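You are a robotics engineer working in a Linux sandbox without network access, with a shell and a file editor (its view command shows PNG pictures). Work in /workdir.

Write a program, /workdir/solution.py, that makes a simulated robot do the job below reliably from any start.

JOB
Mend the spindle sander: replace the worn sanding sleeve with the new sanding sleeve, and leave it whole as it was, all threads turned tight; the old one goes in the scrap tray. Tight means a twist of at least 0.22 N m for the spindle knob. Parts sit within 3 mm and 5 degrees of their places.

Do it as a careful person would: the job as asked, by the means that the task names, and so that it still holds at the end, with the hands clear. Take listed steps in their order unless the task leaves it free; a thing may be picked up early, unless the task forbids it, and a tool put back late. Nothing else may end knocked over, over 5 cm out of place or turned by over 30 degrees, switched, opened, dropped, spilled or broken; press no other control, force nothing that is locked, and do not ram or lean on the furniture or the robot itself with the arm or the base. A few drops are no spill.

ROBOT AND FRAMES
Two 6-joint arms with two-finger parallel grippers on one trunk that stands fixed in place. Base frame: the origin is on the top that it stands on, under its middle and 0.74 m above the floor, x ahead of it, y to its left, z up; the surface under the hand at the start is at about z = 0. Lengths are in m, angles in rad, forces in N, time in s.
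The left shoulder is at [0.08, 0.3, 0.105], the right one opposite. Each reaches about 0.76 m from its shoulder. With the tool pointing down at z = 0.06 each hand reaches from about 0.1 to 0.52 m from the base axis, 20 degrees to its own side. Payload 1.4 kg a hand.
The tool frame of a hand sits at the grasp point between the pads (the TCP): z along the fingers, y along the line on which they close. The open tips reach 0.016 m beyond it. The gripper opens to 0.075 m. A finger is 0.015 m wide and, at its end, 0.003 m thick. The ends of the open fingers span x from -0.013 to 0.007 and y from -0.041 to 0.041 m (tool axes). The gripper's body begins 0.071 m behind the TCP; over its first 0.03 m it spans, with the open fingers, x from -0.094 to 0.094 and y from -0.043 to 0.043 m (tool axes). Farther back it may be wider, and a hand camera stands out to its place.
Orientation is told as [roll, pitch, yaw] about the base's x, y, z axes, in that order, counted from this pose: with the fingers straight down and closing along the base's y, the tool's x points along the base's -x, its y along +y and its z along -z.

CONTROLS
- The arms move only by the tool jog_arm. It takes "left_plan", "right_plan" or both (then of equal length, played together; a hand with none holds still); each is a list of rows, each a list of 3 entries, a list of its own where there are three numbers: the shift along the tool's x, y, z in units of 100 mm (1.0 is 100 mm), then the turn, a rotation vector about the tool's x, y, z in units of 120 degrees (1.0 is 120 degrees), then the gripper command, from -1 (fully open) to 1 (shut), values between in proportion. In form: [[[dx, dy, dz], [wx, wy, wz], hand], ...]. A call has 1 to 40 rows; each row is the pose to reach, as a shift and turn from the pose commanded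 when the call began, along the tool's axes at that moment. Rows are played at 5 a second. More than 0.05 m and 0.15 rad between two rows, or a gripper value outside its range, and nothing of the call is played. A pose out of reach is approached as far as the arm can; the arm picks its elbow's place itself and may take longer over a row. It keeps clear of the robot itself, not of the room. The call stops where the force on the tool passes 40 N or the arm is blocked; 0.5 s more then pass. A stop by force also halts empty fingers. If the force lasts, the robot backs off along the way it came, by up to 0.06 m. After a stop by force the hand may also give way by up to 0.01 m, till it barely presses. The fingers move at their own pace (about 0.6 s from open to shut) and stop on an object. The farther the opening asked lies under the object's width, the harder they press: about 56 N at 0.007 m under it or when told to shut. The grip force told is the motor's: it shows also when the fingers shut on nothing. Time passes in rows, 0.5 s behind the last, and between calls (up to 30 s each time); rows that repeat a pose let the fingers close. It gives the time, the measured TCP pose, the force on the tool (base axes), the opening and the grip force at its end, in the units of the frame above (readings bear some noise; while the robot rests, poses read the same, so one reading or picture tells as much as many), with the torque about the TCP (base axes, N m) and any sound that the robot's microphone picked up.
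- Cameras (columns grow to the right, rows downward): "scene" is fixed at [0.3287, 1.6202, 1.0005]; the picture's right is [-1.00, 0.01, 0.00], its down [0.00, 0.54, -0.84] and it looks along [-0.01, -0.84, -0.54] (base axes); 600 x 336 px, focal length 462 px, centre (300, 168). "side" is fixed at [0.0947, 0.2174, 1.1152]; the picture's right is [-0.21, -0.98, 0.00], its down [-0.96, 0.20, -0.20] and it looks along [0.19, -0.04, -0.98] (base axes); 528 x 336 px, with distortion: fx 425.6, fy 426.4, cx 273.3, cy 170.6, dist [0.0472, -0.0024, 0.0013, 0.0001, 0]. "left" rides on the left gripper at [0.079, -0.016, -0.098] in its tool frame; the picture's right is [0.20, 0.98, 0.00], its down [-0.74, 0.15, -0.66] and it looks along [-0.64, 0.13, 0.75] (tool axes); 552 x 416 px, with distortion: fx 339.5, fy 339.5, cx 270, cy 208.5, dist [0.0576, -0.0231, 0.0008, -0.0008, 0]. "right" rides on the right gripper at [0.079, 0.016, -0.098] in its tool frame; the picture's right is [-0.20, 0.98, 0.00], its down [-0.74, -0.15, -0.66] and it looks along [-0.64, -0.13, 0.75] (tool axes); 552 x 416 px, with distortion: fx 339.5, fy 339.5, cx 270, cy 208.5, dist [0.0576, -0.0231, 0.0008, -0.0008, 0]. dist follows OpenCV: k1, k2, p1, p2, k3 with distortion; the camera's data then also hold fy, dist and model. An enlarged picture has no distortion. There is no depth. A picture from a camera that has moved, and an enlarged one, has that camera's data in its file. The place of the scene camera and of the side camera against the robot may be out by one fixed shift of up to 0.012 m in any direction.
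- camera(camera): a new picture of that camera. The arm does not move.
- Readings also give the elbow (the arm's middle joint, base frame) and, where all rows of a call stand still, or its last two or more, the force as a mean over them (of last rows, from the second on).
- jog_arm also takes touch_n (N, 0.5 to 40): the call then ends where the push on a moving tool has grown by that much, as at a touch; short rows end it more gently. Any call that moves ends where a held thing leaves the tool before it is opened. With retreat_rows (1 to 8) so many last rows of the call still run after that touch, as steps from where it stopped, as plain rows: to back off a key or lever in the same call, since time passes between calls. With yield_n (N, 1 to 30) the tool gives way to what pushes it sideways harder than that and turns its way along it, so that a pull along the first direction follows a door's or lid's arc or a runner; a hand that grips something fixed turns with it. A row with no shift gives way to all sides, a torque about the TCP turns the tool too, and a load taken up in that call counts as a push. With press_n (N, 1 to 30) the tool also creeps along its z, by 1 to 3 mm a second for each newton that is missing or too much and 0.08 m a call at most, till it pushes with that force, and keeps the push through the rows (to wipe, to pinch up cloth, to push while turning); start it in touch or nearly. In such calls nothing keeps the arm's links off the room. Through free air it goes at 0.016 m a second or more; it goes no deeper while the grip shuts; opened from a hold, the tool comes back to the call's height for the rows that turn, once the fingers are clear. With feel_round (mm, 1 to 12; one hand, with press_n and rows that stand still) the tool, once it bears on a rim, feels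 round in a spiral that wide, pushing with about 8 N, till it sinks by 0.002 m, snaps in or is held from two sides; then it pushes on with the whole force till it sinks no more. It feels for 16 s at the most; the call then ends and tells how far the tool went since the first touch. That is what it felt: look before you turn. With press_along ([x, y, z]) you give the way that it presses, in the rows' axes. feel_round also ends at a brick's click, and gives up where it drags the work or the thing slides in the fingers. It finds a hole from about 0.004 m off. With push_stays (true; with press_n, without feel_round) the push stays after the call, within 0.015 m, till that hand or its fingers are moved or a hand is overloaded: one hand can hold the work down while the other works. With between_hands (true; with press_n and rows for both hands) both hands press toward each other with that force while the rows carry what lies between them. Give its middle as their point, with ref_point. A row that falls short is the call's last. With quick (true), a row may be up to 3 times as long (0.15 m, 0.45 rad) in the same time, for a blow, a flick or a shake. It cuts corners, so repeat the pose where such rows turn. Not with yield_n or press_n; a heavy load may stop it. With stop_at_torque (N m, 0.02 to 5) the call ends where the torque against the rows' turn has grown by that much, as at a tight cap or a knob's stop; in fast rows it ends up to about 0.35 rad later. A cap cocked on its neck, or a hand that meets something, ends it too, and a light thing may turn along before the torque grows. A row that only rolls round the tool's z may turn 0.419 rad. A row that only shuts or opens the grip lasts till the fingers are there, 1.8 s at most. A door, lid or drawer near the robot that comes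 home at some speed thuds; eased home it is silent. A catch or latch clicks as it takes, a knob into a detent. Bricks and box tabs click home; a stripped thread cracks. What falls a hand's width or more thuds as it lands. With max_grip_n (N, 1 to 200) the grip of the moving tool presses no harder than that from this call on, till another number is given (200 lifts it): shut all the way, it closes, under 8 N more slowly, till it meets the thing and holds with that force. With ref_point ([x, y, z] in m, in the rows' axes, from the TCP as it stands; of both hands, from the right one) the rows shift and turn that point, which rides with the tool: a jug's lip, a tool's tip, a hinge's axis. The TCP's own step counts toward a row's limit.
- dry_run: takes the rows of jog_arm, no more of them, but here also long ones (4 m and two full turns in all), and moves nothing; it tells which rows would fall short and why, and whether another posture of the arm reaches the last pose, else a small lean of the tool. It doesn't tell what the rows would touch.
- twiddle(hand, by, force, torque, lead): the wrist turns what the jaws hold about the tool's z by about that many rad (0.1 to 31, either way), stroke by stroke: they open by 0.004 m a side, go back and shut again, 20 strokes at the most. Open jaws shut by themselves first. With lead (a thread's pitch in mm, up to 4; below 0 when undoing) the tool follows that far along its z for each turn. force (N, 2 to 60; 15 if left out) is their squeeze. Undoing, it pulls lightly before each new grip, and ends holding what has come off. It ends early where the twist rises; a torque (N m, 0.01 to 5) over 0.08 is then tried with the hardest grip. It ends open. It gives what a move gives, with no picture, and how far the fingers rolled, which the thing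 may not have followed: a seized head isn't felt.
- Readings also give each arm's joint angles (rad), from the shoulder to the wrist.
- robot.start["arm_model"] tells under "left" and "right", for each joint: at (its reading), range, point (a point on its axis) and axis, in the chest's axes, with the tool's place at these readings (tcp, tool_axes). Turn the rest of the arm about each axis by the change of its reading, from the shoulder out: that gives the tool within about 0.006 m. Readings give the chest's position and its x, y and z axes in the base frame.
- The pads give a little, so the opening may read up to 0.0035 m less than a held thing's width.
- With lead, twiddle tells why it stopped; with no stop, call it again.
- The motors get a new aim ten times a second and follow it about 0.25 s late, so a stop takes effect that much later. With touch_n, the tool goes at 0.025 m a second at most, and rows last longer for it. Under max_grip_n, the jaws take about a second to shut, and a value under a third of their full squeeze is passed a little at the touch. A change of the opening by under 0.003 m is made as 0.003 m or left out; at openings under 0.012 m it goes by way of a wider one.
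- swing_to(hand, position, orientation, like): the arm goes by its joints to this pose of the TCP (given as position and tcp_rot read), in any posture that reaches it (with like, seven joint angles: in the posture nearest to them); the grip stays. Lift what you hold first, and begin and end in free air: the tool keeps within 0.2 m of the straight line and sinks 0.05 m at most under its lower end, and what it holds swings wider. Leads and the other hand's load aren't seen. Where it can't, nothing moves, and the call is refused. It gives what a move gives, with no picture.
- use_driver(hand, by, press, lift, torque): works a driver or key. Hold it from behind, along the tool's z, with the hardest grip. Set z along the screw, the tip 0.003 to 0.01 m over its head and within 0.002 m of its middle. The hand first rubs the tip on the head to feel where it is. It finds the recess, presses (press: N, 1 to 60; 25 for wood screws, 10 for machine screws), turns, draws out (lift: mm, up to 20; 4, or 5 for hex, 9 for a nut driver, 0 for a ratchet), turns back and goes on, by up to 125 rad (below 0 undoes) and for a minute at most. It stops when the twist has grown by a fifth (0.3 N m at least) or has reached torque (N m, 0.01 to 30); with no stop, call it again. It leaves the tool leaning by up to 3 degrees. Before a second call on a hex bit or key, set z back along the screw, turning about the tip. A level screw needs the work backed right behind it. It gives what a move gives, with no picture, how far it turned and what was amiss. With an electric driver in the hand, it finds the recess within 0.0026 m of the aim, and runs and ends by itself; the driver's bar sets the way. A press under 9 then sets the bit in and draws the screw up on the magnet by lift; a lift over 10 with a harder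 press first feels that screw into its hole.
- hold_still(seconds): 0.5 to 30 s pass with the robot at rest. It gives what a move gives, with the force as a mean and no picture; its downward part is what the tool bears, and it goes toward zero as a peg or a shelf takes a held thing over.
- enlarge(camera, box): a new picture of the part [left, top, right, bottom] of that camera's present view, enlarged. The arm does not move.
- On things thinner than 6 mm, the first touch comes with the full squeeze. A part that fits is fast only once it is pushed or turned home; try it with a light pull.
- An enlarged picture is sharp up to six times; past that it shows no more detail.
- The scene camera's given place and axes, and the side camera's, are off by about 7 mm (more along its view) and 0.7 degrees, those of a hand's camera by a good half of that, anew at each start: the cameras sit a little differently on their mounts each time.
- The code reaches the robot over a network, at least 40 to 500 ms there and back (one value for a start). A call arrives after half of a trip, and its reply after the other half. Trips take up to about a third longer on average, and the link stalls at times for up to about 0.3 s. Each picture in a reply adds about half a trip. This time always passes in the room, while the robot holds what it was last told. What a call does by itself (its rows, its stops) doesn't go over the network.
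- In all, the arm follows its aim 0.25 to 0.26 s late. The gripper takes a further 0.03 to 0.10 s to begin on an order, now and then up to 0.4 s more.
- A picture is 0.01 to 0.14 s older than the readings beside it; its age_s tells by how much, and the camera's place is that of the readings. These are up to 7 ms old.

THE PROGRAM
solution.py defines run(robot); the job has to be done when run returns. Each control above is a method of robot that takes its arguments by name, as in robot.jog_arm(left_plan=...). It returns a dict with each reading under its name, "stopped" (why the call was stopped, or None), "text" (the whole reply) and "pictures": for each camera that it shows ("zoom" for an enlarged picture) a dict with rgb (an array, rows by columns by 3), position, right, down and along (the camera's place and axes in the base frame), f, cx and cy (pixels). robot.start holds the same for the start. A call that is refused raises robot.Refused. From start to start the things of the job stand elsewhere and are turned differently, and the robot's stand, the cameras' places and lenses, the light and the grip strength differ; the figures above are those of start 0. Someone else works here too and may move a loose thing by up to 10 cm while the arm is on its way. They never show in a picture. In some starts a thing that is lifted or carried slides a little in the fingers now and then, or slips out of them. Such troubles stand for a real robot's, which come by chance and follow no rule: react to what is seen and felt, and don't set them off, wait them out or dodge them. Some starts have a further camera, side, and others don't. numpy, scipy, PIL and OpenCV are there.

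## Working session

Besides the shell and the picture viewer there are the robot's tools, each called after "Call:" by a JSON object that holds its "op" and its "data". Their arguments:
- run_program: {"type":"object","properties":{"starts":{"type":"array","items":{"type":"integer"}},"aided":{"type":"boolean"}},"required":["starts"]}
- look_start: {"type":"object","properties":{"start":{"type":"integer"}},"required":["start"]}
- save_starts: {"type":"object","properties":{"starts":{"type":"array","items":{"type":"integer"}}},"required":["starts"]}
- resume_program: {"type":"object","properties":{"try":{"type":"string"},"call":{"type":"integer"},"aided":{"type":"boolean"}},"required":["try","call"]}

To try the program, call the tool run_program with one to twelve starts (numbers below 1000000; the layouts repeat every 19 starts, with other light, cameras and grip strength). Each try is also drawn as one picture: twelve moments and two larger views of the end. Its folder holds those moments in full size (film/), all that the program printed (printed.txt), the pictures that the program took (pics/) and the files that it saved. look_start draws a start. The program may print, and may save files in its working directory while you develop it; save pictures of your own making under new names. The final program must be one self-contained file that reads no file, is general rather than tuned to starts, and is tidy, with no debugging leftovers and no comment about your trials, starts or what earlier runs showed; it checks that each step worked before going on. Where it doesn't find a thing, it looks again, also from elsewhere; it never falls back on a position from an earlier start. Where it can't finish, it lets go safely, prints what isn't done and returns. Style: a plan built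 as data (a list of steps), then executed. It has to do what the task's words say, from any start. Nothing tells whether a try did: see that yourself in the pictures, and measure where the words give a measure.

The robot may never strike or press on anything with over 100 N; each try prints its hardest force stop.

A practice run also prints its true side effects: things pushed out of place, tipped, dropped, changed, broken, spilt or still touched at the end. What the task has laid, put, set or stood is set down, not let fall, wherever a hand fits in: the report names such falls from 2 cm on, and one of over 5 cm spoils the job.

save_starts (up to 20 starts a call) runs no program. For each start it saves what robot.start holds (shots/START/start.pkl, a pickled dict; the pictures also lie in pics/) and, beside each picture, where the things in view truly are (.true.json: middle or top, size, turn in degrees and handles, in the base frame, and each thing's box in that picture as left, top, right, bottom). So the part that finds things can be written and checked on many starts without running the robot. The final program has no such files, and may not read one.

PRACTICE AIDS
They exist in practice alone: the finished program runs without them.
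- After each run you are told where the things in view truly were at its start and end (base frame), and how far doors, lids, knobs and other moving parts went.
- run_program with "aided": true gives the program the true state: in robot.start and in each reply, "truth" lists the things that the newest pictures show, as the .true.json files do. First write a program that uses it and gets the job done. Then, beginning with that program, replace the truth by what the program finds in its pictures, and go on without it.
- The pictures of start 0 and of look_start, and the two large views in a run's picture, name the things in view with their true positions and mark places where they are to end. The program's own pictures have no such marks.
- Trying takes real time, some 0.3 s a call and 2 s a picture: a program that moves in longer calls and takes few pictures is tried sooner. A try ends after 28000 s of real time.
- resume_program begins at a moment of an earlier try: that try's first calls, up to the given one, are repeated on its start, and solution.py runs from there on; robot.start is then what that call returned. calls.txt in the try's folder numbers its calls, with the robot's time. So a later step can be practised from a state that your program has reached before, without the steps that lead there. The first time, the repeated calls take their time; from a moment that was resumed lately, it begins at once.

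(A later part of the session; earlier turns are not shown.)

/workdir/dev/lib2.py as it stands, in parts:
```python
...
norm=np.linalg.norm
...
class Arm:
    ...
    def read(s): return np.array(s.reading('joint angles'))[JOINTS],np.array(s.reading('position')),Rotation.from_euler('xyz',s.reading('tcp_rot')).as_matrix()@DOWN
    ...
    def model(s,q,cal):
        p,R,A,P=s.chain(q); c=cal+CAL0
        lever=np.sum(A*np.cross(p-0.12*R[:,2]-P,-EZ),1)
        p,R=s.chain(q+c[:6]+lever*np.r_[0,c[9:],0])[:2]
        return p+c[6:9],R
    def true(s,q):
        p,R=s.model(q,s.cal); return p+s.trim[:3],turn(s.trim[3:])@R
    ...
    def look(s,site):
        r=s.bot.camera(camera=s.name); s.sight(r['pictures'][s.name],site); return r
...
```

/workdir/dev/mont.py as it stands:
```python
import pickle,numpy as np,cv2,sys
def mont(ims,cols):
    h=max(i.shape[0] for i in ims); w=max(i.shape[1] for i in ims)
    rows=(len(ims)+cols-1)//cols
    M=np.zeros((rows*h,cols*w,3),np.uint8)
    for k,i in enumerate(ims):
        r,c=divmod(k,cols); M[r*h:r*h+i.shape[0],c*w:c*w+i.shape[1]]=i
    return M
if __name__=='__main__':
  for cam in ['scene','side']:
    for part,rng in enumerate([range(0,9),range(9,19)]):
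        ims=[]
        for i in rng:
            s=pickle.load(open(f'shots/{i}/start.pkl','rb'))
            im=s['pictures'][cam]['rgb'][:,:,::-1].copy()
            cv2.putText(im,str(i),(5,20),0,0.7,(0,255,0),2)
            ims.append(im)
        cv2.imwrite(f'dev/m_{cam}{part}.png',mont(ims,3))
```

```bash
cd /workdir/dev; python - <<'EOF'
import cv2
from mont import mont
ims=[cv2.resize(cv2.imread(f'../shots/{n}/pics/000_{c}.png'),None,fx=1.4,fy=1.4,interpolation=cv2.INTER_CUBIC) for n in (12,15,5) for c in ('scene','side')]
cv2.imwrite('v.png',mont(ims,2))
EOF
grep -A14 leaflet ../shots/12/pics/000_side.true.json | tr -d ' \n' | cut -c1-600
```

```text
{"time_s":0.0,"things":[{"name":"newsandingsleeve","centre":[0.43,-0.135,0.025],"size":[0.044,0.044,0.051],"yaw":-46.0,"tilt":0,"foot_top_z":[0.0,0.051],"box":[282,148,296,168]},{"name":"spindlewasher","centre":[0.286,-0.187,0.061],"size":[0.047,0.047,0.004],"yaw":-45.0,"tilt":0,"foot_top_z":[0.059,0.063],"box":[303,190,319,204]},{"name":"spindleknob","centre":[0.286,-0.187,0.077],"size":[0.04,0.04,0.028],"yaw":-45.0,"tilt":0,"foot_top_z":[0.063,0.091],"box":[305,187,318,199]},{"name":"wornsandingsleeve","centre":[0.286,-0.187,0.033],"size":[0.044,0.044,0.051],"yaw":-45.0,"tilt":0,"foot_top_z"
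```

View /workdir/dev/v.png

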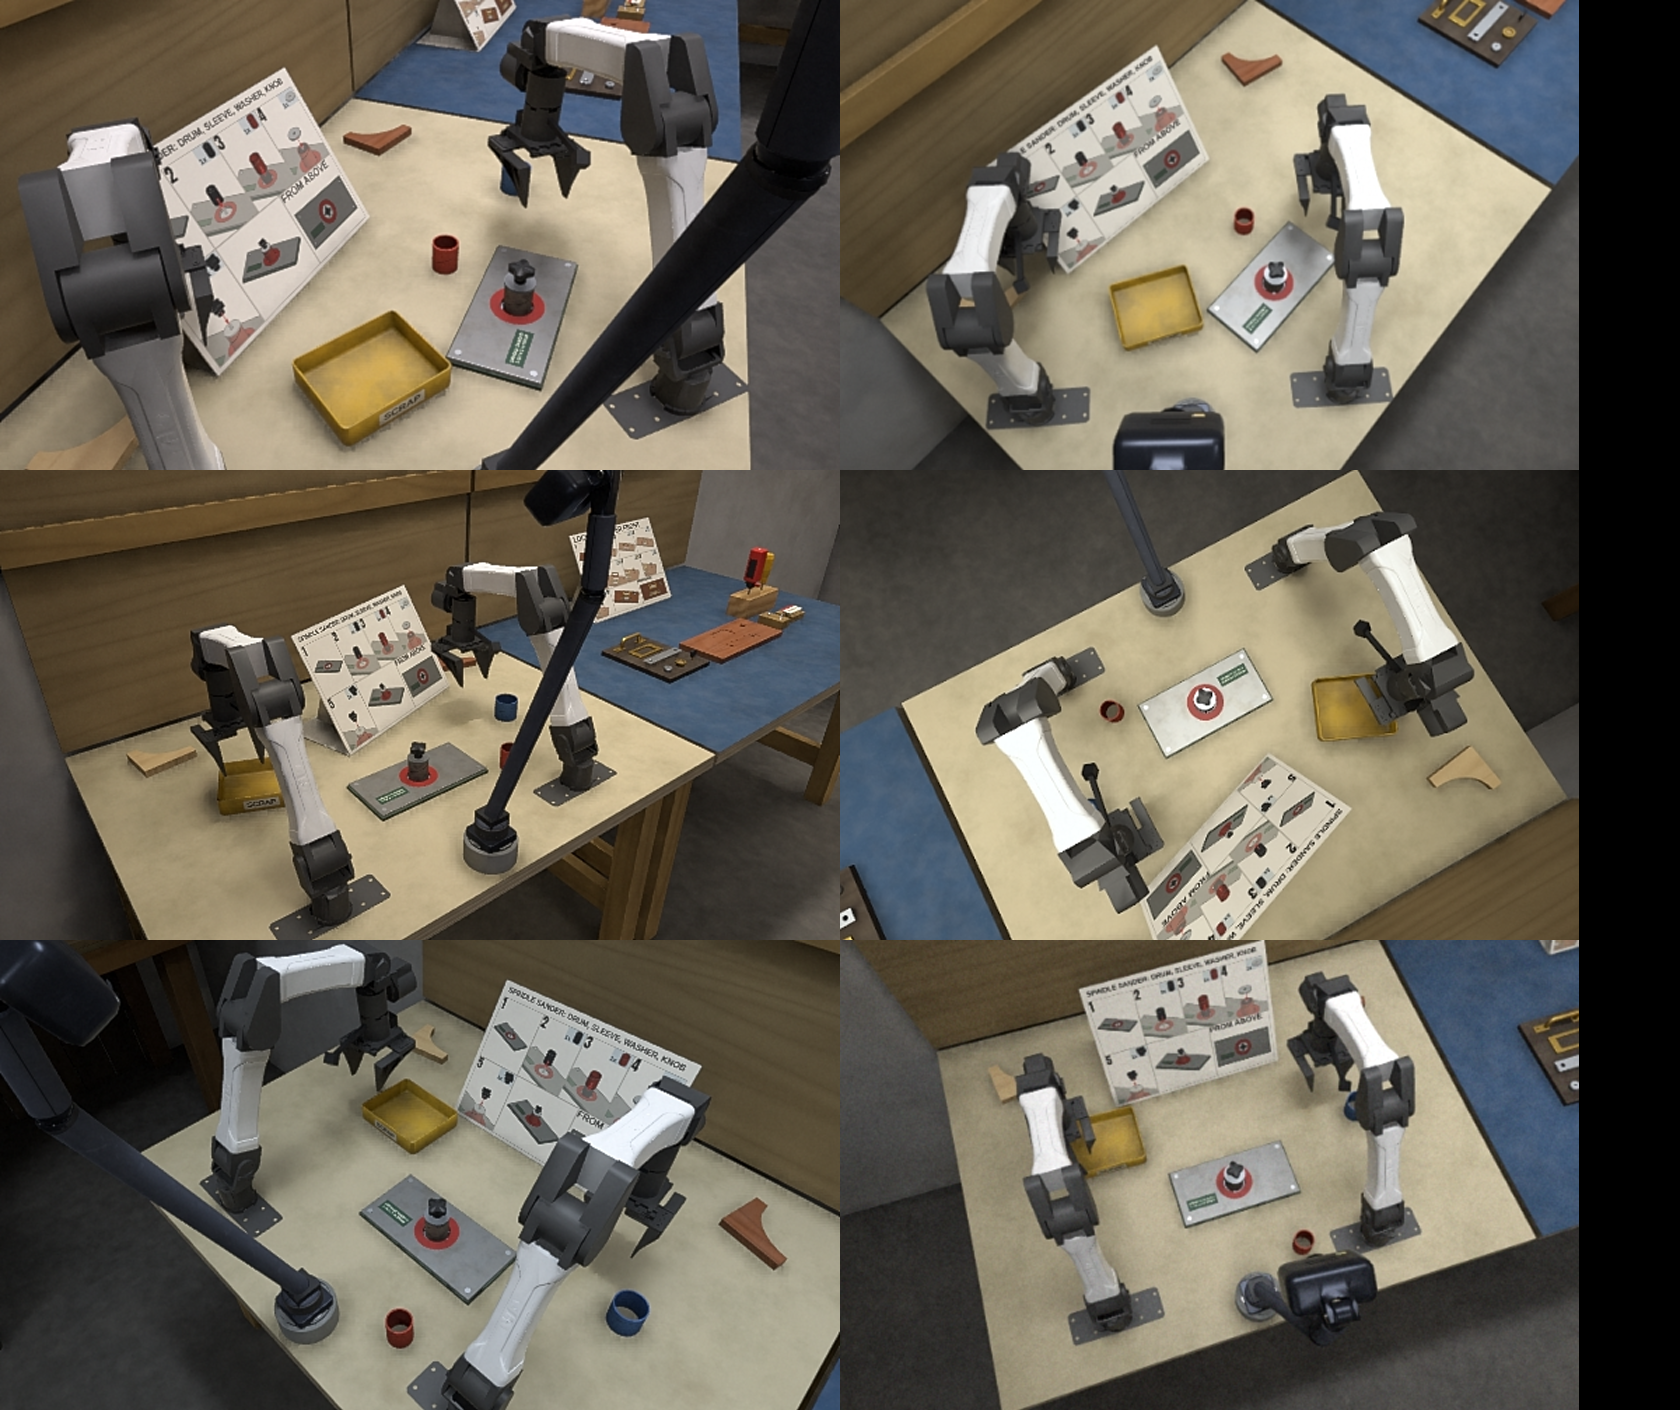

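```bash
mkdir -p /workdir/src; cd /workdir/src; cat > p1_geometry.py <<'EOF'
"""Mend the spindle sander: swap the worn sanding sleeve for the new one.

The fixed cameras give the rough layout. The sander's plate, seen by the hand cameras, is the
reference for all fine work, and it is also the place where parts are parked and handed over.
"""
import copy
from collections import namedtuple
from itertools import product

import cv2
import numpy as np
from numpy import pi
from numpy.linalg import norm
from scipy.spatial.transform import Rotation

# ------------------------------------------------------------------------------ geometry

X, Y, Z = np.eye(3)
FLAT = X + Y
DOWN = np.diag([-1.0, 1.0, -1.0])


def turn(vector):
    return Rotation.from_rotvec(vector).as_matrix()


def turn_of(matrix):
    return Rotation.from_matrix(matrix).as_rotvec()


def squared_up(matrix):
    u, _, v = np.linalg.svd(matrix)
    return u @ v


def unit(vectors):
    return vectors / (norm(vectors, axis=-1, keepdims=True) + 1e-12)


def dot(a, b):
    return np.sum(a * b, axis=-1)


def wrap(angle, period=2 * pi):
    return (angle + period / 2) % period - period / 2


def bearing(vector):
    return np.arctan2(vector[1], vector[0])


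def apart(a, b):
    """Distance as seen from above."""
    return norm((a - b) * FLAT, axis=-1)


def tool_axes(yaw, tilt=0.0):
    """Fingers down, turned by yaw, with their tips swung forward by tilt."""
    return turn(yaw * Z) @ turn(-tilt * Y) @ DOWN


class Pose:
    def __init__(self, p=(0, 0, 0), R=np.eye(3)):
        self.p, self.R = np.array(p, float), R

    def __matmul__(self, other):
        return Pose(self.place(other.p), self.R @ other.R)

    def __add__(self, shift):
        return Pose(self.p + shift, self.R)

    def inverse(self):
        return Pose(-self.p @ self.R, self.R.T)

    def place(self, points):
        return points @ self.R.T + self.p

    def turned(self, vector, pivot):
        R = turn(vector)
        return Pose(pivot + R @ (self.p - pivot), R @ self.R)

    def nudged(self, change, pivot=None):
        return self.turned(change[3:], self.p if pivot is None else pivot) + change[:3]

    def change_to(self, other):
        return np.r_[other.p - self.p, turn_of(other.R @ self.R.T)]

    def at_height(self, z):
        return Pose(self.p * FLAT + z * Z, self.R)


def robust_fit(misses, x, spread, tolerance):
    """A few Gauss-Newton steps that ignore outliers and keep x within about its spread."""
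    for _ in range(3):
        r = misses(x)
        J = np.stack([(misses(x + 1e-4 * step) - r) / 1e-4 for step in np.diag(spread)], 1)
        weight = 1 / (1 + (r / tolerance) ** 2) ** 2 / tolerance ** 2
        normal = J.T @ (J * weight[:, None]) + np.eye(len(x))
        x = x - spread * np.linalg.solve(normal, J.T @ (weight * r) + x / spread)
    return x


EOF
cat > p2_vision.py <<'EOF'
# ------------------------------------------------------------------------------ pictures

# How an edge shows: weights of red, green and blue (inside less outside), and of any change.
RED = np.array([1, -1, 0, 0.0])
YELLOW = np.array([0.5, 0.5, -1, 0])
GREY = np.array([-1, 0, 1, 0.0])
GREEN = np.array([-1, 0.5, 0, 0])
LIGHT = np.array([1, 1, 1, 0]) / 3
ANY = np.array([0, 0, 0, 0.58])

Edges = namedtuple("Edges", "points along outward look")
Fit = namedtuple("Fit", "pose count share")


def joined(groups):
    return Edges(*map(np.concatenate, zip(*groups)))


def chosen(edges, which):
    return Edges(*(column[which] for column in edges))


def contrast(change, look):
    return dot(change, look[..., :3]) + look[..., 3] * norm(change, axis=-1)


class View:
    """A picture with its camera. Pixels that show nothing of use are NaN."""

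    def __init__(self, picture):
        self.image = picture["rgb"].astype(np.float32)
        axes = np.c_[picture["right"], picture["down"], picture["along"]]
        self.pose = Pose(picture["position"], squared_up(axes))
        self.focal = np.array([picture["f"], picture.get("fy", picture["f"])])
        self.centre = np.array([picture["cx"], picture["cy"]]) - 0.5
        self.distortion = np.array(picture.get("dist", np.zeros(5)), float)
        self.size = np.array(self.image.shape[1::-1])

    def seen_from(self, pose):
        view = copy.copy(self)
        view.pose = pose
        return view

    def pixels(self, points):
        d = (points - self.pose.p) @ self.pose.R
        x, y = (np.clip(d[..., i] / np.maximum(d[..., 2], 1e-3), -1.6, 1.6) for i in (0, 1))
        k1, k2, p1, p2, k3 = self.distortion
        r = np.minimum(x * x + y * y, 1.5)
        k = 1 + r * (k1 + r * (k2 + r * k3))
        u = x * k + 2 * p1 * x * y + p2 * (r + 2 * x * x)
        v = y * k + 2 * p2 * x * y + p1 * (r + 2 * y * y)
        return np.stack([u, v], -1) * self.focal + self.centre

    def colours(self, pixels):
        """Interpolated colours at a table (rows, columns, 2) of pixels."""
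        return cv2.remap(self.image, pixels.astype(np.float32), None, cv2.INTER_LINEAR,
                         borderMode=cv2.BORDER_CONSTANT, borderValue=(np.nan,) * 3)

    def tones(self, points):
        """Logarithms of the colours at any number of points, which exposure only shifts."""
        pixels = self.pixels(points).reshape(-1, 2)
        table = np.resize(pixels, (len(pixels) // 1000 + 1, 1000, 2))
        colours = self.colours(table).reshape(-1, 3)[:len(pixels)]
        return np.log(colours + 8).reshape(points.shape)

    def blank(self, points):
        """Hides what lies within the hull of these points."""
        hull = cv2.convexHull(np.round(self.pixels(points)).astype(np.int32))
        cv2.fillConvexPoly(self.image, hull, (np.nan,) * 3)

    def find_edges(self, pose, edges, reach):
        """Looks across each edge: where it is, its normal, whether in view, whether found."""
        at = self.pixels(pose.place(edges.points))
        along = unit(self.pixels(pose.place(edges.points + 1e-4 * edges.along)) - at)
        normal = along[:, ::-1] * [-1, 1]
        outward = self.pixels(pose.place(edges.points + 1e-4 * edges.outward)) - at
        normal *= np.sign(dot(normal, outward))[:, None]
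        offsets = np.arange(-reach - 2, reach + 2.01, 0.5)
        line = at[:, None] + offsets[:, None] * normal[:, None]
        profile = sum(self.colours(line + side * along[:, None]) for side in (-1, 0, 1)) / 3
        step = contrast(profile[:, :-4] - profile[:, 4:], edges.look[:, None])
        offsets, rows = offsets[2:-2], np.arange(len(at))
        visible = np.isfinite(step[:, len(offsets) // 2])
        step = np.nan_to_num(step)
        best = np.argmax((step * np.exp(-0.5 * (offsets / reach) ** 2))[:, 1:-1], 1) + 1
        for _ in range(2):
            best += (step[rows, best + 1] > step[rows, best]) * 1 - (step[rows, best - 1] > step[rows, best])
            best = np.clip(best, 1, len(offsets) - 2)
        before, peak, after = (step[rows, best + i] for i in (-1, 0, 1))
        bend = np.minimum(before - 2 * peak + after, -1e-6)
        offset = offsets[best] + 0.25 * np.clip((before - after) / bend, -1, 1)
        found = visible & (peak > 4) & (peak >= before) & (peak >= after)
        return at + offset[:, None] * normal, normal, visible, found

    def snap(self, model, pose, spread, reaches, pivot=None):
        """Moves a model, whose edges depend on the eye's place, onto the picture's edges."""
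        change = np.zeros(6)
        for reach in reaches:
            now = pose.nudged(change, pivot)
            edges = model(now.inverse().place(self.pose.p))
            at, normal, visible, found = self.find_edges(now, edges, reach)
            at, normal, points = at[found], normal[found], edges.points[found]

            def misses(x):
                return dot(self.pixels(pose.nudged(x, pivot).place(points)) - at, normal)

            change = robust_fit(misses, change, np.array(spread), reach / 3)
        count = int(np.sum(abs(misses(change)) < reaches[-1] / 3.5))
        return Fit(pose.nudged(change, pivot), count, count / max(visible.sum(), 0.6 * len(visible)))

    def outline_scores(self, solid, look, R, places, band):
        """How much the picture looks like the solid's outline, for each of many places."""
        eyes = (self.pose.p - places) @ R
        place, edge = np.nonzero(solid.on_outline(eyes))
        sight = eyes[place] - solid.points[edge]
        across = unit(np.cross(solid.along[edge], sight))
        across *= np.sign(dot(across, solid.outward[edge]))[:, None]
        across *= np.maximum(band, 1.6 * norm(sight, axis=1) / self.focal[0])[:, None]
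        inside, outside = (self.tones((solid.points[edge] + side * across) @ R.T + places[place])
                           for side in (-1, 1))
        step = contrast(inside - outside, look)
        total, seen, whole = (np.bincount(place, w, len(places)) for w in (
            np.clip(np.nan_to_num(step), -0.5, 1), np.isfinite(step), None))
        return total / np.maximum(seen, 0.7 * whole + 1e-9)


# ------------------------------------------------------------------------------ shapes

def ring(radius, count, z=0.0):
    """Points round the z axis; the radius may be a function of the angle."""
    angle = np.arange(count) * 2 * pi / count
    radius = radius(angle) if callable(radius) else radius
    return np.c_[radius * np.cos(angle), radius * np.sin(angle), np.full(count, z)]


def oblong(half_x, half_y):
    corners = np.array([[1, -1, 0], [1, 1, 0], [-1, 1, 0], [-1, -1, 0], [1, -1, 0]]) * [half_x, half_y, 0]
    return np.concatenate([np.linspace(a, b, 6, endpoint=False) for a, b in zip(corners, corners[1:])])


def circle_edges(centre, radius, count, look):
    outward = ring(1.0, count)
    return Edges(centre + radius * outward, np.cross(Z, outward), outward, np.tile(look, (count, 1)))


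def line_edges(a, b, outward, count, look):
    a, b = np.array(a), np.array(b)
    points = np.linspace(a, b, count + 2)[1:-1]
    return Edges(points, *(np.tile(v, (count, 1)) for v in (unit(b - a), outward, look)))


class Solid:
    """Upright prisms, each (outline, bottom, top), as edge points between two faces."""

    def __init__(self, *prisms):
        rows = []
        for outline, bottom, top in prisms:
            ahead = unit(np.roll(outline, -1, 0) - outline)
            behind = np.roll(ahead, 1, 0)
            along, up = unit(ahead + behind), np.tile(Z, (len(outline), 1))
            side = np.cross(along, Z)
            rows += [(outline + top * Z, along, side, up), (outline + bottom * Z, along, side, -up)]
            levels = int(np.clip((top - bottom) / np.median(norm(np.diff(outline, axis=0), axis=1)), 1, 12))
            for z in bottom + (np.arange(levels) + 0.5) / levels * (top - bottom):
                rows.append((outline + z * Z, up, np.cross(ahead, Z), np.cross(behind, Z)))
        self.prisms = prisms
        self.points, self.along, *self.faces = map(np.concatenate, zip(*rows))
        self.outward = unit(sum(self.faces))

    def on_outline(self, eyes):
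        first, second = (eyes @ face.T > dot(face, self.points) for face in self.faces)
        return first != second

    def contains(self, points):
        inside = np.zeros(points.shape[:-1], bool)
        angle = np.arctan2(points[..., 1], points[..., 0])
        for outline, bottom, top in self.prisms:
            radius = np.interp(angle, bearing(outline.T), norm(outline, axis=1), period=2 * pi)
            inside |= (apart(points, 0) < radius) & (bottom < points[..., 2]) & (points[..., 2] < top)
        return inside

    def outline(self, eye, look):
        """The edges that stand against the background."""
        edges = Edges(self.points, self.along, self.outward, np.tile(look, (len(self.points), 1)))
        edges = chosen(edges, self.on_outline(eye))
        sight = unit(eye - edges.points)
        across = unit(np.cross(edges.along, sight))
        across *= np.sign(dot(across, edges.outward))[:, None]
        steps = np.linspace(-0.04, 0.04, 41)[:, None, None]
        covered = self.contains(edges.points + 0.0006 * across + steps * sight).any(0)
        return chosen(edges._replace(outward=across), ~covered)


EOF
cat > p3_things.py <<'EOF'
# ------------------------------------------------------------------------------ things

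PLATE_TOP, PLATE_HALF = 0.014, (0.0659, 0.1359)
DRUM_TOP, ROD_TOP = 0.059, 0.073
TRAY_FLOOR, TRAY_HALF = 0.004, (0.085, 0.07)

# The outline of an open finger in the tool frame.
FINGER = np.array([[-48.23, 39.6, -34.19], [-16.41, 37.47, 0.91], [-3.84, 37.45, 14.83], [6.32, 37.47, 14.87],
                   [7.12, 40.04, 15.31], [7.16, 44.91, -12.22], [7.16, 63.65, -56.97]]) / 1000


def finger_edges(eye):
    groups = []
    for side in (1, -1):
        corners = FINGER * [1, side, 1]
        for a, b, count in zip(corners, corners[1:], (10, 10, 5, 2, 12, 10)):
            groups.append(line_edges(a, b, side * unit(np.cross(b - a, a - eye)), count, -LIGHT))
    return joined(groups)


def plate_edges(eye):
    """The red ring, green label, screws and rim of the sander's plate, round the spindle's foot."""
    top = PLATE_TOP * Z
    label = np.array([[-0.038, 0.05, 0], [-0.012, 0.05, 0], [-0.012, 0.12, 0], [-0.038, 0.12, 0]]) + top
    groups = [circle_edges(top, 0.042, 72, RED)]
    groups += [line_edges(label[i], label[(i + 1) % 4], outward, count, GREEN)
               for i, (outward, count) in enumerate([(-Y, 6), (X, 14), (Y, 6), (-X, 14)])]
    groups += [circle_edges(top + [x, y, 0], 0.0048, 12, LIGHT)
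               for x, y in product((-0.0541, 0.0541), (-0.1243, 0.1243))]
    for outward, along in ((X, Y), (-X, Y), (Y, X), (-Y, X)):
        out, length = (abs(axis[:2] @ PLATE_HALF) for axis in (outward, along))
        rims = [(out, PLATE_TOP), (out + 0.0041, 0.0064), (out + 0.0041, 0.001)]
        out, z = max(rims, key=lambda rim: (rim[0] - eye @ outward) / (eye[2] - rim[1]))
        middle = out * outward + z * Z
        groups.append(line_edges(middle - length * along, middle + length * along, outward,
                                 round(length * 300), GREY))
    return joined(groups)


class Thing:
    """Something to find. Its frame lies in the middle of its foot, z up its axis."""
    step = 0.005            # of the search grid
    pose = None             # where it was last seen

    def __init__(self, name, look, tint):
        self.name, self.look, self.tint = name, look, tint
        self.rough, self.fine = self.solid(12), self.solid(48)

    def edges(self, eye):
        return self.fine.outline(eye, self.look + 0.4 * ANY)

    def rests(self):
        """The ways it can lie on a level top: its pose when its middle is over the origin."""
        return [Pose()]

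    def tint_fits(self, view, pose):
        """Whether the colour just inside its outline is its own."""
        edges = self.fine.outline(pose.inverse().place(view.pose.p), self.look)
        tones = view.tones(pose.place(edges.points - 0.004 * edges.outward))
        tones = tones[np.isfinite(tones[:, 0])]
        return len(tones) > 5 and self.tint(*np.median(tones[:, [0, 2]] - tones[:, [1]], axis=0))


class Sander(Thing):
    step = 0.012

    def solid(self, count):
        return Solid((oblong(*np.add(PLATE_HALF, 0.002)), 0, PLATE_TOP))

    def edges(self, eye):
        return plate_edges(eye)

    def rests(self):
        return [Pose(R=turn(yaw * Z)) for yaw in np.arange(0, pi, pi / 20)]


class Tray(Thing):
    step = 0.012

    def solid(self, count):
        return Solid((oblong(*TRAY_HALF), 0, 0.04))

    def rests(self):
        return [Pose(R=turn(yaw * Z)) for yaw in np.arange(0, pi, pi / 12)]


class Sleeve(Thing):
    radius, bore, height = 0.022, 0.0196, 0.051

    def solid(self, count):
        return Solid((ring(self.radius, count), 0, self.height))

    def edges(self, eye):
        end = self.height * Z * (eye[2] > self.height / 2)
        rim = circle_edges(end, self.radius, 48, LIGHT)
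        rim = chosen(rim, dot(rim.outward, eye - rim.points) > 0)
        mouth = [rim, circle_edges(end, self.bore, 48, -LIGHT)] * (not 0 < eye[2] < self.height)
        return joined([super().edges(eye)] + mouth)


class Washer(Thing):
    radius, bore, height = 0.0235, 0.0046, 0.004
    step = 0.003

    def solid(self, count):
        return Solid((ring(self.radius, max(count, 20)), 0, self.height))

    def edges(self, eye):
        rim = circle_edges(self.height * Z, self.radius, 48, ANY)
        rim = chosen(rim, dot(rim.outward, eye - rim.points) > 0)
        return joined([self.fine.outline(eye, ANY), rim, circle_edges(self.height * Z, self.bore, 20, ANY)])


class Knob(Thing):
    radius, hub, neck, height = 0.02, 0.009, 0.014, 0.028

    def solid(self, count):
        star = ring(lambda angle: 0.01775 + 0.00225 * np.cos(4 * angle), max(count, 16))
        return Solid((star, self.neck, self.height), (ring(self.hub, count * 2 // 3), 0, self.neck))

    def rests(self):
        return [Pose(R=turn(yaw * Z)) for yaw in np.arange(0, pi / 2, pi / 12)]


EOF
cd ../dev; cat > colstat.py <<'EOF'
import sys,json,glob,pickle,numpy as np
sys.path.insert(0,'.')
exec(''.join(open(f'../src/{f}').read() for f in('p1_geometry.py','p2_vision.py','p3_things.py')))
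np.set_printoptions(precision=2,suppress=True,linewidth=200)
out={}
for n in range(59):
    s=pickle.load(open(f'../shots/{n}/start.pkl','rb'))
    for c in s['pictures']:
        T=json.load(open(f'../shots/{n}/pics/000_{c}.true.json'))['things']; im=np.log(s['pictures'][c]['rgb']+8.)
        for t in T:
            if 'box' not in t or 'centre' not in t: continue
            l,tp,r,b=t['box']; w,h=r-l,b-tp
            if min(w,h)<8: continue
            P=im[tp+h//4:b-h//4,l+w//4:r-w//4].reshape(-1,3)
            out.setdefault(t['name'],[]).append(np.median(np.c_[P[:,0]-P[:,1],P[:,2]-P[:,1],P[:,1]],0))
for k,v in out.items(): print(k,len(v)); print(np.percentile(v,[2,10,50,90,98],axis=0).T)
EOF
python colstat.py
```

```text
new sanding sleeve 137
[[ 0.08  0.14  0.81  0.9   0.92]
 [-0.34 -0.32 -0.23 -0.15 -0.12]
 [ 3.    3.54  3.77  4.49  4.62]]
spindle knob 118
[[-0.06 -0.04  0.01  0.05  0.08]
 [-0.08 -0.06 -0.01  0.05  0.07]
 [ 3.84  4.04  4.32  4.58  4.64]]
worn sanding sleeve 98
[[-0.02 -0.    0.12  0.18  0.22]
 [-0.18 -0.16 -0.1   0.01  0.04]
 [ 3.76  3.85  4.05  5.42  5.54]]
wide sanding sleeve 163
[[nan nan nan nan nan]
 [nan nan nan nan nan]
 [nan nan nan nan nan]]
scrap tray 171
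[[nan nan nan nan nan]
 [nan nan nan nan nan]
 [nan nan nan nan nan]]
spindle sander leaflet 219
[[nan nan nan nan nan]
 [nan nan nan nan nan]
 [nan nan nan nan nan]]
cherry shelf bracket 153
[[nan nan nan nan nan]
 [nan nan nan nan nan]
 [nan nan nan nan nan]]
maple shelf bracket 161
[[-0.01  0.07  0.14  0.19  0.21]
 [-0.36 -0.34 -0.3  -0.2  -0.  ]
 [ 3.98  4.41  4.93  5.09  5.18]]
spindle washer 116
[[-0.07 -0.05  0.    0.05  0.08]
 [-0.07 -0.05  0.    0.05  0.07]
 [ 4.13  4.33  4.5   4.68  4.74]]
numpy/_core/fromnumeric.py:3860: RuntimeWarning: Mean of empty slice.
  return _methods._mean(a, axis=axis, dtype=dtype,
numpy/_core/_methods.py:136: RuntimeWarning: invalid value encountered in divide
  ret = um.true_divide(
```

```bash
cd /workdir; ls; ls src dev runs; cat src/p1_geometry.py; cat src/p2_vision.py
```

```text
dev
pics
runs
shots
solution.py
src
start0
dev:
ba.pkl
ba.py
ba2.pkl
ba2.py
ba3.pkl
ba3.py
cal.py
cmd.py_
cmdtrack.py
colstat.py
db.py
e1.py
e10.py
e11.py
e2.py
e3.py
e4.py
e5.py
e6.py
e7.py
e8.py
e9.py
fing.pkl
fing.py
fing2.py
kin.py
lay.py
lib0.py
lib1.py
lib2.py
lm.py
m_scene0.png
m_scene1.png
m_side0.png
m_side1.png
mont.py
rect.py
t.py
v.png
vis.py

runs:
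002_start8
003_start8
004_start6
004_start7
004_start8
007_start8
008_start8
009_start8
010_start8
011_start8
012_start8
013_start8
014_start8
015_start8
016_start8

src:
p1_geometry.py
p2_vision.py
p3_things.py
"""Mend the spindle sander: swap the worn sanding sleeve for the new one.

The fixed cameras give the rough layout. The sander's plate, seen by the hand cameras, is the
reference for all fine work, and it is also the place where parts are parked and handed over.
"""
import copy
from collections import namedtuple
from itertools import product

import cv2
import numpy as np
from numpy import pi
from numpy.linalg import norm
from scipy.spatial.transform import Rotation

# ------------------------------------------------------------------------------ geometry

X, Y, Z = np.eye(3)
FLAT = X + Y
DOWN = np.diag([-1.0, 1.0, -1.0])


def turn(vector):
    return Rotation.from_rotvec(vector).as_matrix()


def turn_of(matrix):
    return Rotation.from_matrix(matrix).as_rotvec()


def squared_up(matrix):
    u, _, v = np.linalg.svd(matrix)
    return u @ v


def unit(vectors):
    return vectors / (norm(vectors, axis=-1, keepdims=True) + 1e-12)


def dot(a, b):
    return np.sum(a * b, axis=-1)


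def wrap(angle, period=2 * pi):
    return (angle + period / 2) % period - period / 2


def bearing(vector):
    return np.arctan2(vector[1], vector[0])


def apart(a, b):
    """Distance as seen from above."""
    return norm((a - b) * FLAT, axis=-1)


def tool_axes(yaw, tilt=0.0):
    """Fingers down, turned by yaw, with their tips swung forward by tilt."""
    return turn(yaw * Z) @ turn(-tilt * Y) @ DOWN


class Pose:
    def __init__(self, p=(0, 0, 0), R=np.eye(3)):
        self.p, self.R = np.array(p, float), R

    def __matmul__(self, other):
        return Pose(self.place(other.p), self.R @ other.R)

    def __add__(self, shift):
        return Pose(self.p + shift, self.R)

    def inverse(self):
        return Pose(-self.p @ self.R, self.R.T)

    def place(self, points):
        return points @ self.R.T + self.p

    def turned(self, vector, pivot):
        R = turn(vector)
        return Pose(pivot + R @ (self.p - pivot), R @ self.R)

    def nudged(self, change, pivot=None):
        return self.turned(change[3:], self.p if pivot is None else pivot) + change[:3]

    def change_to(self, other):
        return np.r_[other.p - self.p, turn_of(other.R @ self.R.T)]

    def at_height(self, z):
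        return Pose(self.p * FLAT + z * Z, self.R)


def robust_fit(misses, x, spread, tolerance):
    """A few Gauss-Newton steps that ignore outliers and keep x within about its spread."""
    for _ in range(3):
        r = misses(x)
        J = np.stack([(misses(x + 1e-4 * step) - r) / 1e-4 for step in np.diag(spread)], 1)
        weight = 1 / (1 + (r / tolerance) ** 2) ** 2 / tolerance ** 2
        normal = J.T @ (J * weight[:, None]) + np.eye(len(x))
        x = x - spread * np.linalg.solve(normal, J.T @ (weight * r) + x / spread)
    return x


# ------------------------------------------------------------------------------ pictures

# How an edge shows: weights of red, green and blue (inside less outside), and of any change.
RED = np.array([1, -1, 0, 0.0])
YELLOW = np.array([0.5, 0.5, -1, 0])
GREY = np.array([-1, 0, 1, 0.0])
GREEN = np.array([-1, 0.5, 0, 0])
LIGHT = np.array([1, 1, 1, 0]) / 3
ANY = np.array([0, 0, 0, 0.58])

Edges = namedtuple("Edges", "points along outward look")
Fit = namedtuple("Fit", "pose count share")


def joined(groups):
    return Edges(*map(np.concatenate, zip(*groups)))


def chosen(edges, which):
    return Edges(*(column[which] for column in edges))


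def contrast(change, look):
    return dot(change, look[..., :3]) + look[..., 3] * norm(change, axis=-1)


class View:
    """A picture with its camera. Pixels that show nothing of use are NaN."""

    def __init__(self, picture):
        self.image = picture["rgb"].astype(np.float32)
        axes = np.c_[picture["right"], picture["down"], picture["along"]]
        self.pose = Pose(picture["position"], squared_up(axes))
        self.focal = np.array([picture["f"], picture.get("fy", picture["f"])])
        self.centre = np.array([picture["cx"], picture["cy"]]) - 0.5
        self.distortion = np.array(picture.get("dist", np.zeros(5)), float)
        self.size = np.array(self.image.shape[1::-1])

    def seen_from(self, pose):
        view = copy.copy(self)
        view.pose = pose
        return view

    def pixels(self, points):
        d = (points - self.pose.p) @ self.pose.R
        x, y = (np.clip(d[..., i] / np.maximum(d[..., 2], 1e-3), -1.6, 1.6) for i in (0, 1))
        k1, k2, p1, p2, k3 = self.distortion
        r = np.minimum(x * x + y * y, 1.5)
        u = x * k + 2 * p1 * x * y + p2 * (r + 2 * x * x)
        v = y * k + 2 * p2 * x * y + p1 * (r + 2 * y * y)
        return np.stack([u, v], -1) * self.focal + self.centre

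    def colours(self, pixels):
        """Interpolated colours at a table (rows, columns, 2) of pixels."""
        return cv2.remap(self.image, pixels.astype(np.float32), None, cv2.INTER_LINEAR,
                         borderMode=cv2.BORDER_CONSTANT, borderValue=(np.nan,) * 3)

    def tones(self, points):
        """Logarithms of the colours at any number of points, which exposure only shifts."""
        pixels = self.pixels(points).reshape(-1, 2)
        table = np.resize(pixels, (len(pixels) // 1000 + 1, 1000, 2))
        colours = self.colours(table).reshape(-1, 3)[:len(pixels)]
        return np.log(colours + 8).reshape(points.shape)

    def blank(self, points):
        """Hides what lies within the hull of these points."""
        hull = cv2.convexHull(np.round(self.pixels(points)).astype(np.int32))
        cv2.fillConvexPoly(self.image, hull, (np.nan,) * 3)

    def find_edges(self, pose, edges, reach):
        """Looks across each edge: where it is, its normal, whether in view, whether found."""
        at = self.pixels(pose.place(edges.points))
        along = unit(self.pixels(pose.place(edges.points + 1e-4 * edges.along)) - at)
        normal = along[:, ::-1] * [-1, 1]
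        outward = self.pixels(pose.place(edges.points + 1e-4 * edges.outward)) - at
        normal *= np.sign(dot(normal, outward))[:, None]
        offsets = np.arange(-reach - 2, reach + 2.01, 0.5)
        line = at[:, None] + offsets[:, None] * normal[:, None]
        profile = sum(self.colours(line + side * along[:, None]) for side in (-1, 0, 1)) / 3
        step = contrast(profile[:, :-4] - profile[:, 4:], edges.look[:, None])
        offsets, rows = offsets[2:-2], np.arange(len(at))
        visible = np.isfinite(step[:, len(offsets) // 2])
        step = np.nan_to_num(step)
        best = np.argmax((step * np.exp(-0.5 * (offsets / reach) ** 2))[:, 1:-1], 1) + 1
        for _ in range(2):
            best += (step[rows, best + 1] > step[rows, best]) * 1 - (step[rows, best - 1] > step[rows, best])
            best = np.clip(best, 1, len(offsets) - 2)
        before, peak, after = (step[rows, best + i] for i in (-1, 0, 1))
        bend = np.minimum(before - 2 * peak + after, -1e-6)
        offset = offsets[best] + 0.25 * np.clip((before - after) / bend, -1, 1)
        found = visible & (peak > 4) & (peak >= before) & (peak >= after)
        return at + offset[:, None] * normal, normal, visible, found

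    def snap(self, model, pose, spread, reaches, pivot=None):
        """Moves a model, whose edges depend on the eye's place, onto the picture's edges."""
        change = np.zeros(6)
        for reach in reaches:
            now = pose.nudged(change, pivot)
            edges = model(now.inverse().place(self.pose.p))
            at, normal, visible, found = self.find_edges(now, edges, reach)
            at, normal, points = at[found], normal[found], edges.points[found]

            def misses(x):
                return dot(self.pixels(pose.nudged(x, pivot).place(points)) - at, normal)

            change = robust_fit(misses, change, np.array(spread), reach / 3)
        count = int(np.sum(abs(misses(change)) < reaches[-1] / 3.5))
        return Fit(pose.nudged(change, pivot), count, count / max(visible.sum(), 0.6 * len(visible)))

    def outline_scores(self, solid, look, R, places, band):
        """How much the picture looks like the solid's outline, for each of many places."""
        eyes = (self.pose.p - places) @ R
        place, edge = np.nonzero(solid.on_outline(eyes))
        sight = eyes[place] - solid.points[edge]
        across = unit(np.cross(solid.along[edge], sight))
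        across *= np.sign(dot(across, solid.outward[edge]))[:, None]
        across *= np.maximum(band, 1.6 * norm(sight, axis=1) / self.focal[0])[:, None]
        inside, outside = (self.tones((solid.points[edge] + side * across) @ R.T + places[place])
                           for side in (-1, 1))
        step = contrast(inside - outside, look)
        total, seen, whole = (np.bincount(place, w, len(places)) for w in (
            np.clip(np.nan_to_num(step), -0.5, 1), np.isfinite(step), None))
        return total / np.maximum(seen, 0.7 * whole + 1e-9)


# ------------------------------------------------------------------------------ shapes

def ring(radius, count, z=0.0):
    """Points round the z axis; the radius may be a function of the angle."""
    angle = np.arange(count) * 2 * pi / count
    radius = radius(angle) if callable(radius) else radius
    return np.c_[radius * np.cos(angle), radius * np.sin(angle), np.full(count, z)]


def oblong(half_x, half_y):
    corners = np.array([[1, -1, 0], [1, 1, 0], [-1, 1, 0], [-1, -1, 0], [1, -1, 0]]) * [half_x, half_y, 0]
    return np.concatenate([np.linspace(a, b, 6, endpoint=False) for a, b in zip(corners, corners[1:])])


def circle_edges(centre, radius, count, look):
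    outward = ring(1.0, count)
    return Edges(centre + radius * outward, np.cross(Z, outward), outward, np.tile(look, (count, 1)))


def line_edges(a, b, outward, count, look):
    a, b = np.array(a), np.array(b)
    points = np.linspace(a, b, count + 2)[1:-1]
    return Edges(points, *(np.tile(v, (count, 1)) for v in (unit(b - a), outward, look)))


class Solid:
    """Upright prisms, each (outline, bottom, top), as edge points between two faces."""

    def __init__(self, *prisms):
        rows = []
        for outline, bottom, top in prisms:
            ahead = unit(np.roll(outline, -1, 0) - outline)
            behind = np.roll(ahead, 1, 0)
            along, up = unit(ahead + behind), np.tile(Z, (len(outline), 1))
            side = np.cross(along, Z)
            rows += [(outline + top * Z, along, side, up), (outline + bottom * Z, along, side, -up)]
            levels = int(np.clip((top - bottom) / np.median(norm(np.diff(outline, axis=0), axis=1)), 1, 12))
            for z in bottom + (np.arange(levels) + 0.5) / levels * (top - bottom):
                rows.append((outline + z * Z, up, np.cross(ahead, Z), np.cross(behind, Z)))
        self.prisms = prisms
        self.points, self.along, *self.faces = map(np.concatenate, zip(*rows))
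        self.outward = unit(sum(self.faces))

    def on_outline(self, eyes):
        first, second = (eyes @ face.T > dot(face, self.points) for face in self.faces)
        return first != second

    def contains(self, points):
        inside = np.zeros(points.shape[:-1], bool)
        angle = np.arctan2(points[..., 1], points[..., 0])
        for outline, bottom, top in self.prisms:
            radius = np.interp(angle, bearing(outline.T), norm(outline, axis=1), period=2 * pi)
            inside |= (apart(points, 0) < radius) & (bottom < points[..., 2]) & (points[..., 2] < top)
        return inside

    def outline(self, eye, look):
        """The edges that stand against the background."""
        edges = Edges(self.points, self.along, self.outward, np.tile(look, (len(self.points), 1)))
        edges = chosen(edges, self.on_outline(eye))
        sight = unit(eye - edges.points)
        across = unit(np.cross(edges.along, sight))
        across *= np.sign(dot(across, edges.outward))[:, None]
        steps = np.linspace(-0.04, 0.04, 41)[:, None, None]
        covered = self.contains(edges.points + 0.0006 * across + steps * sight).any(0)
        return chosen(edges._replace(outward=across), ~covered)
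```

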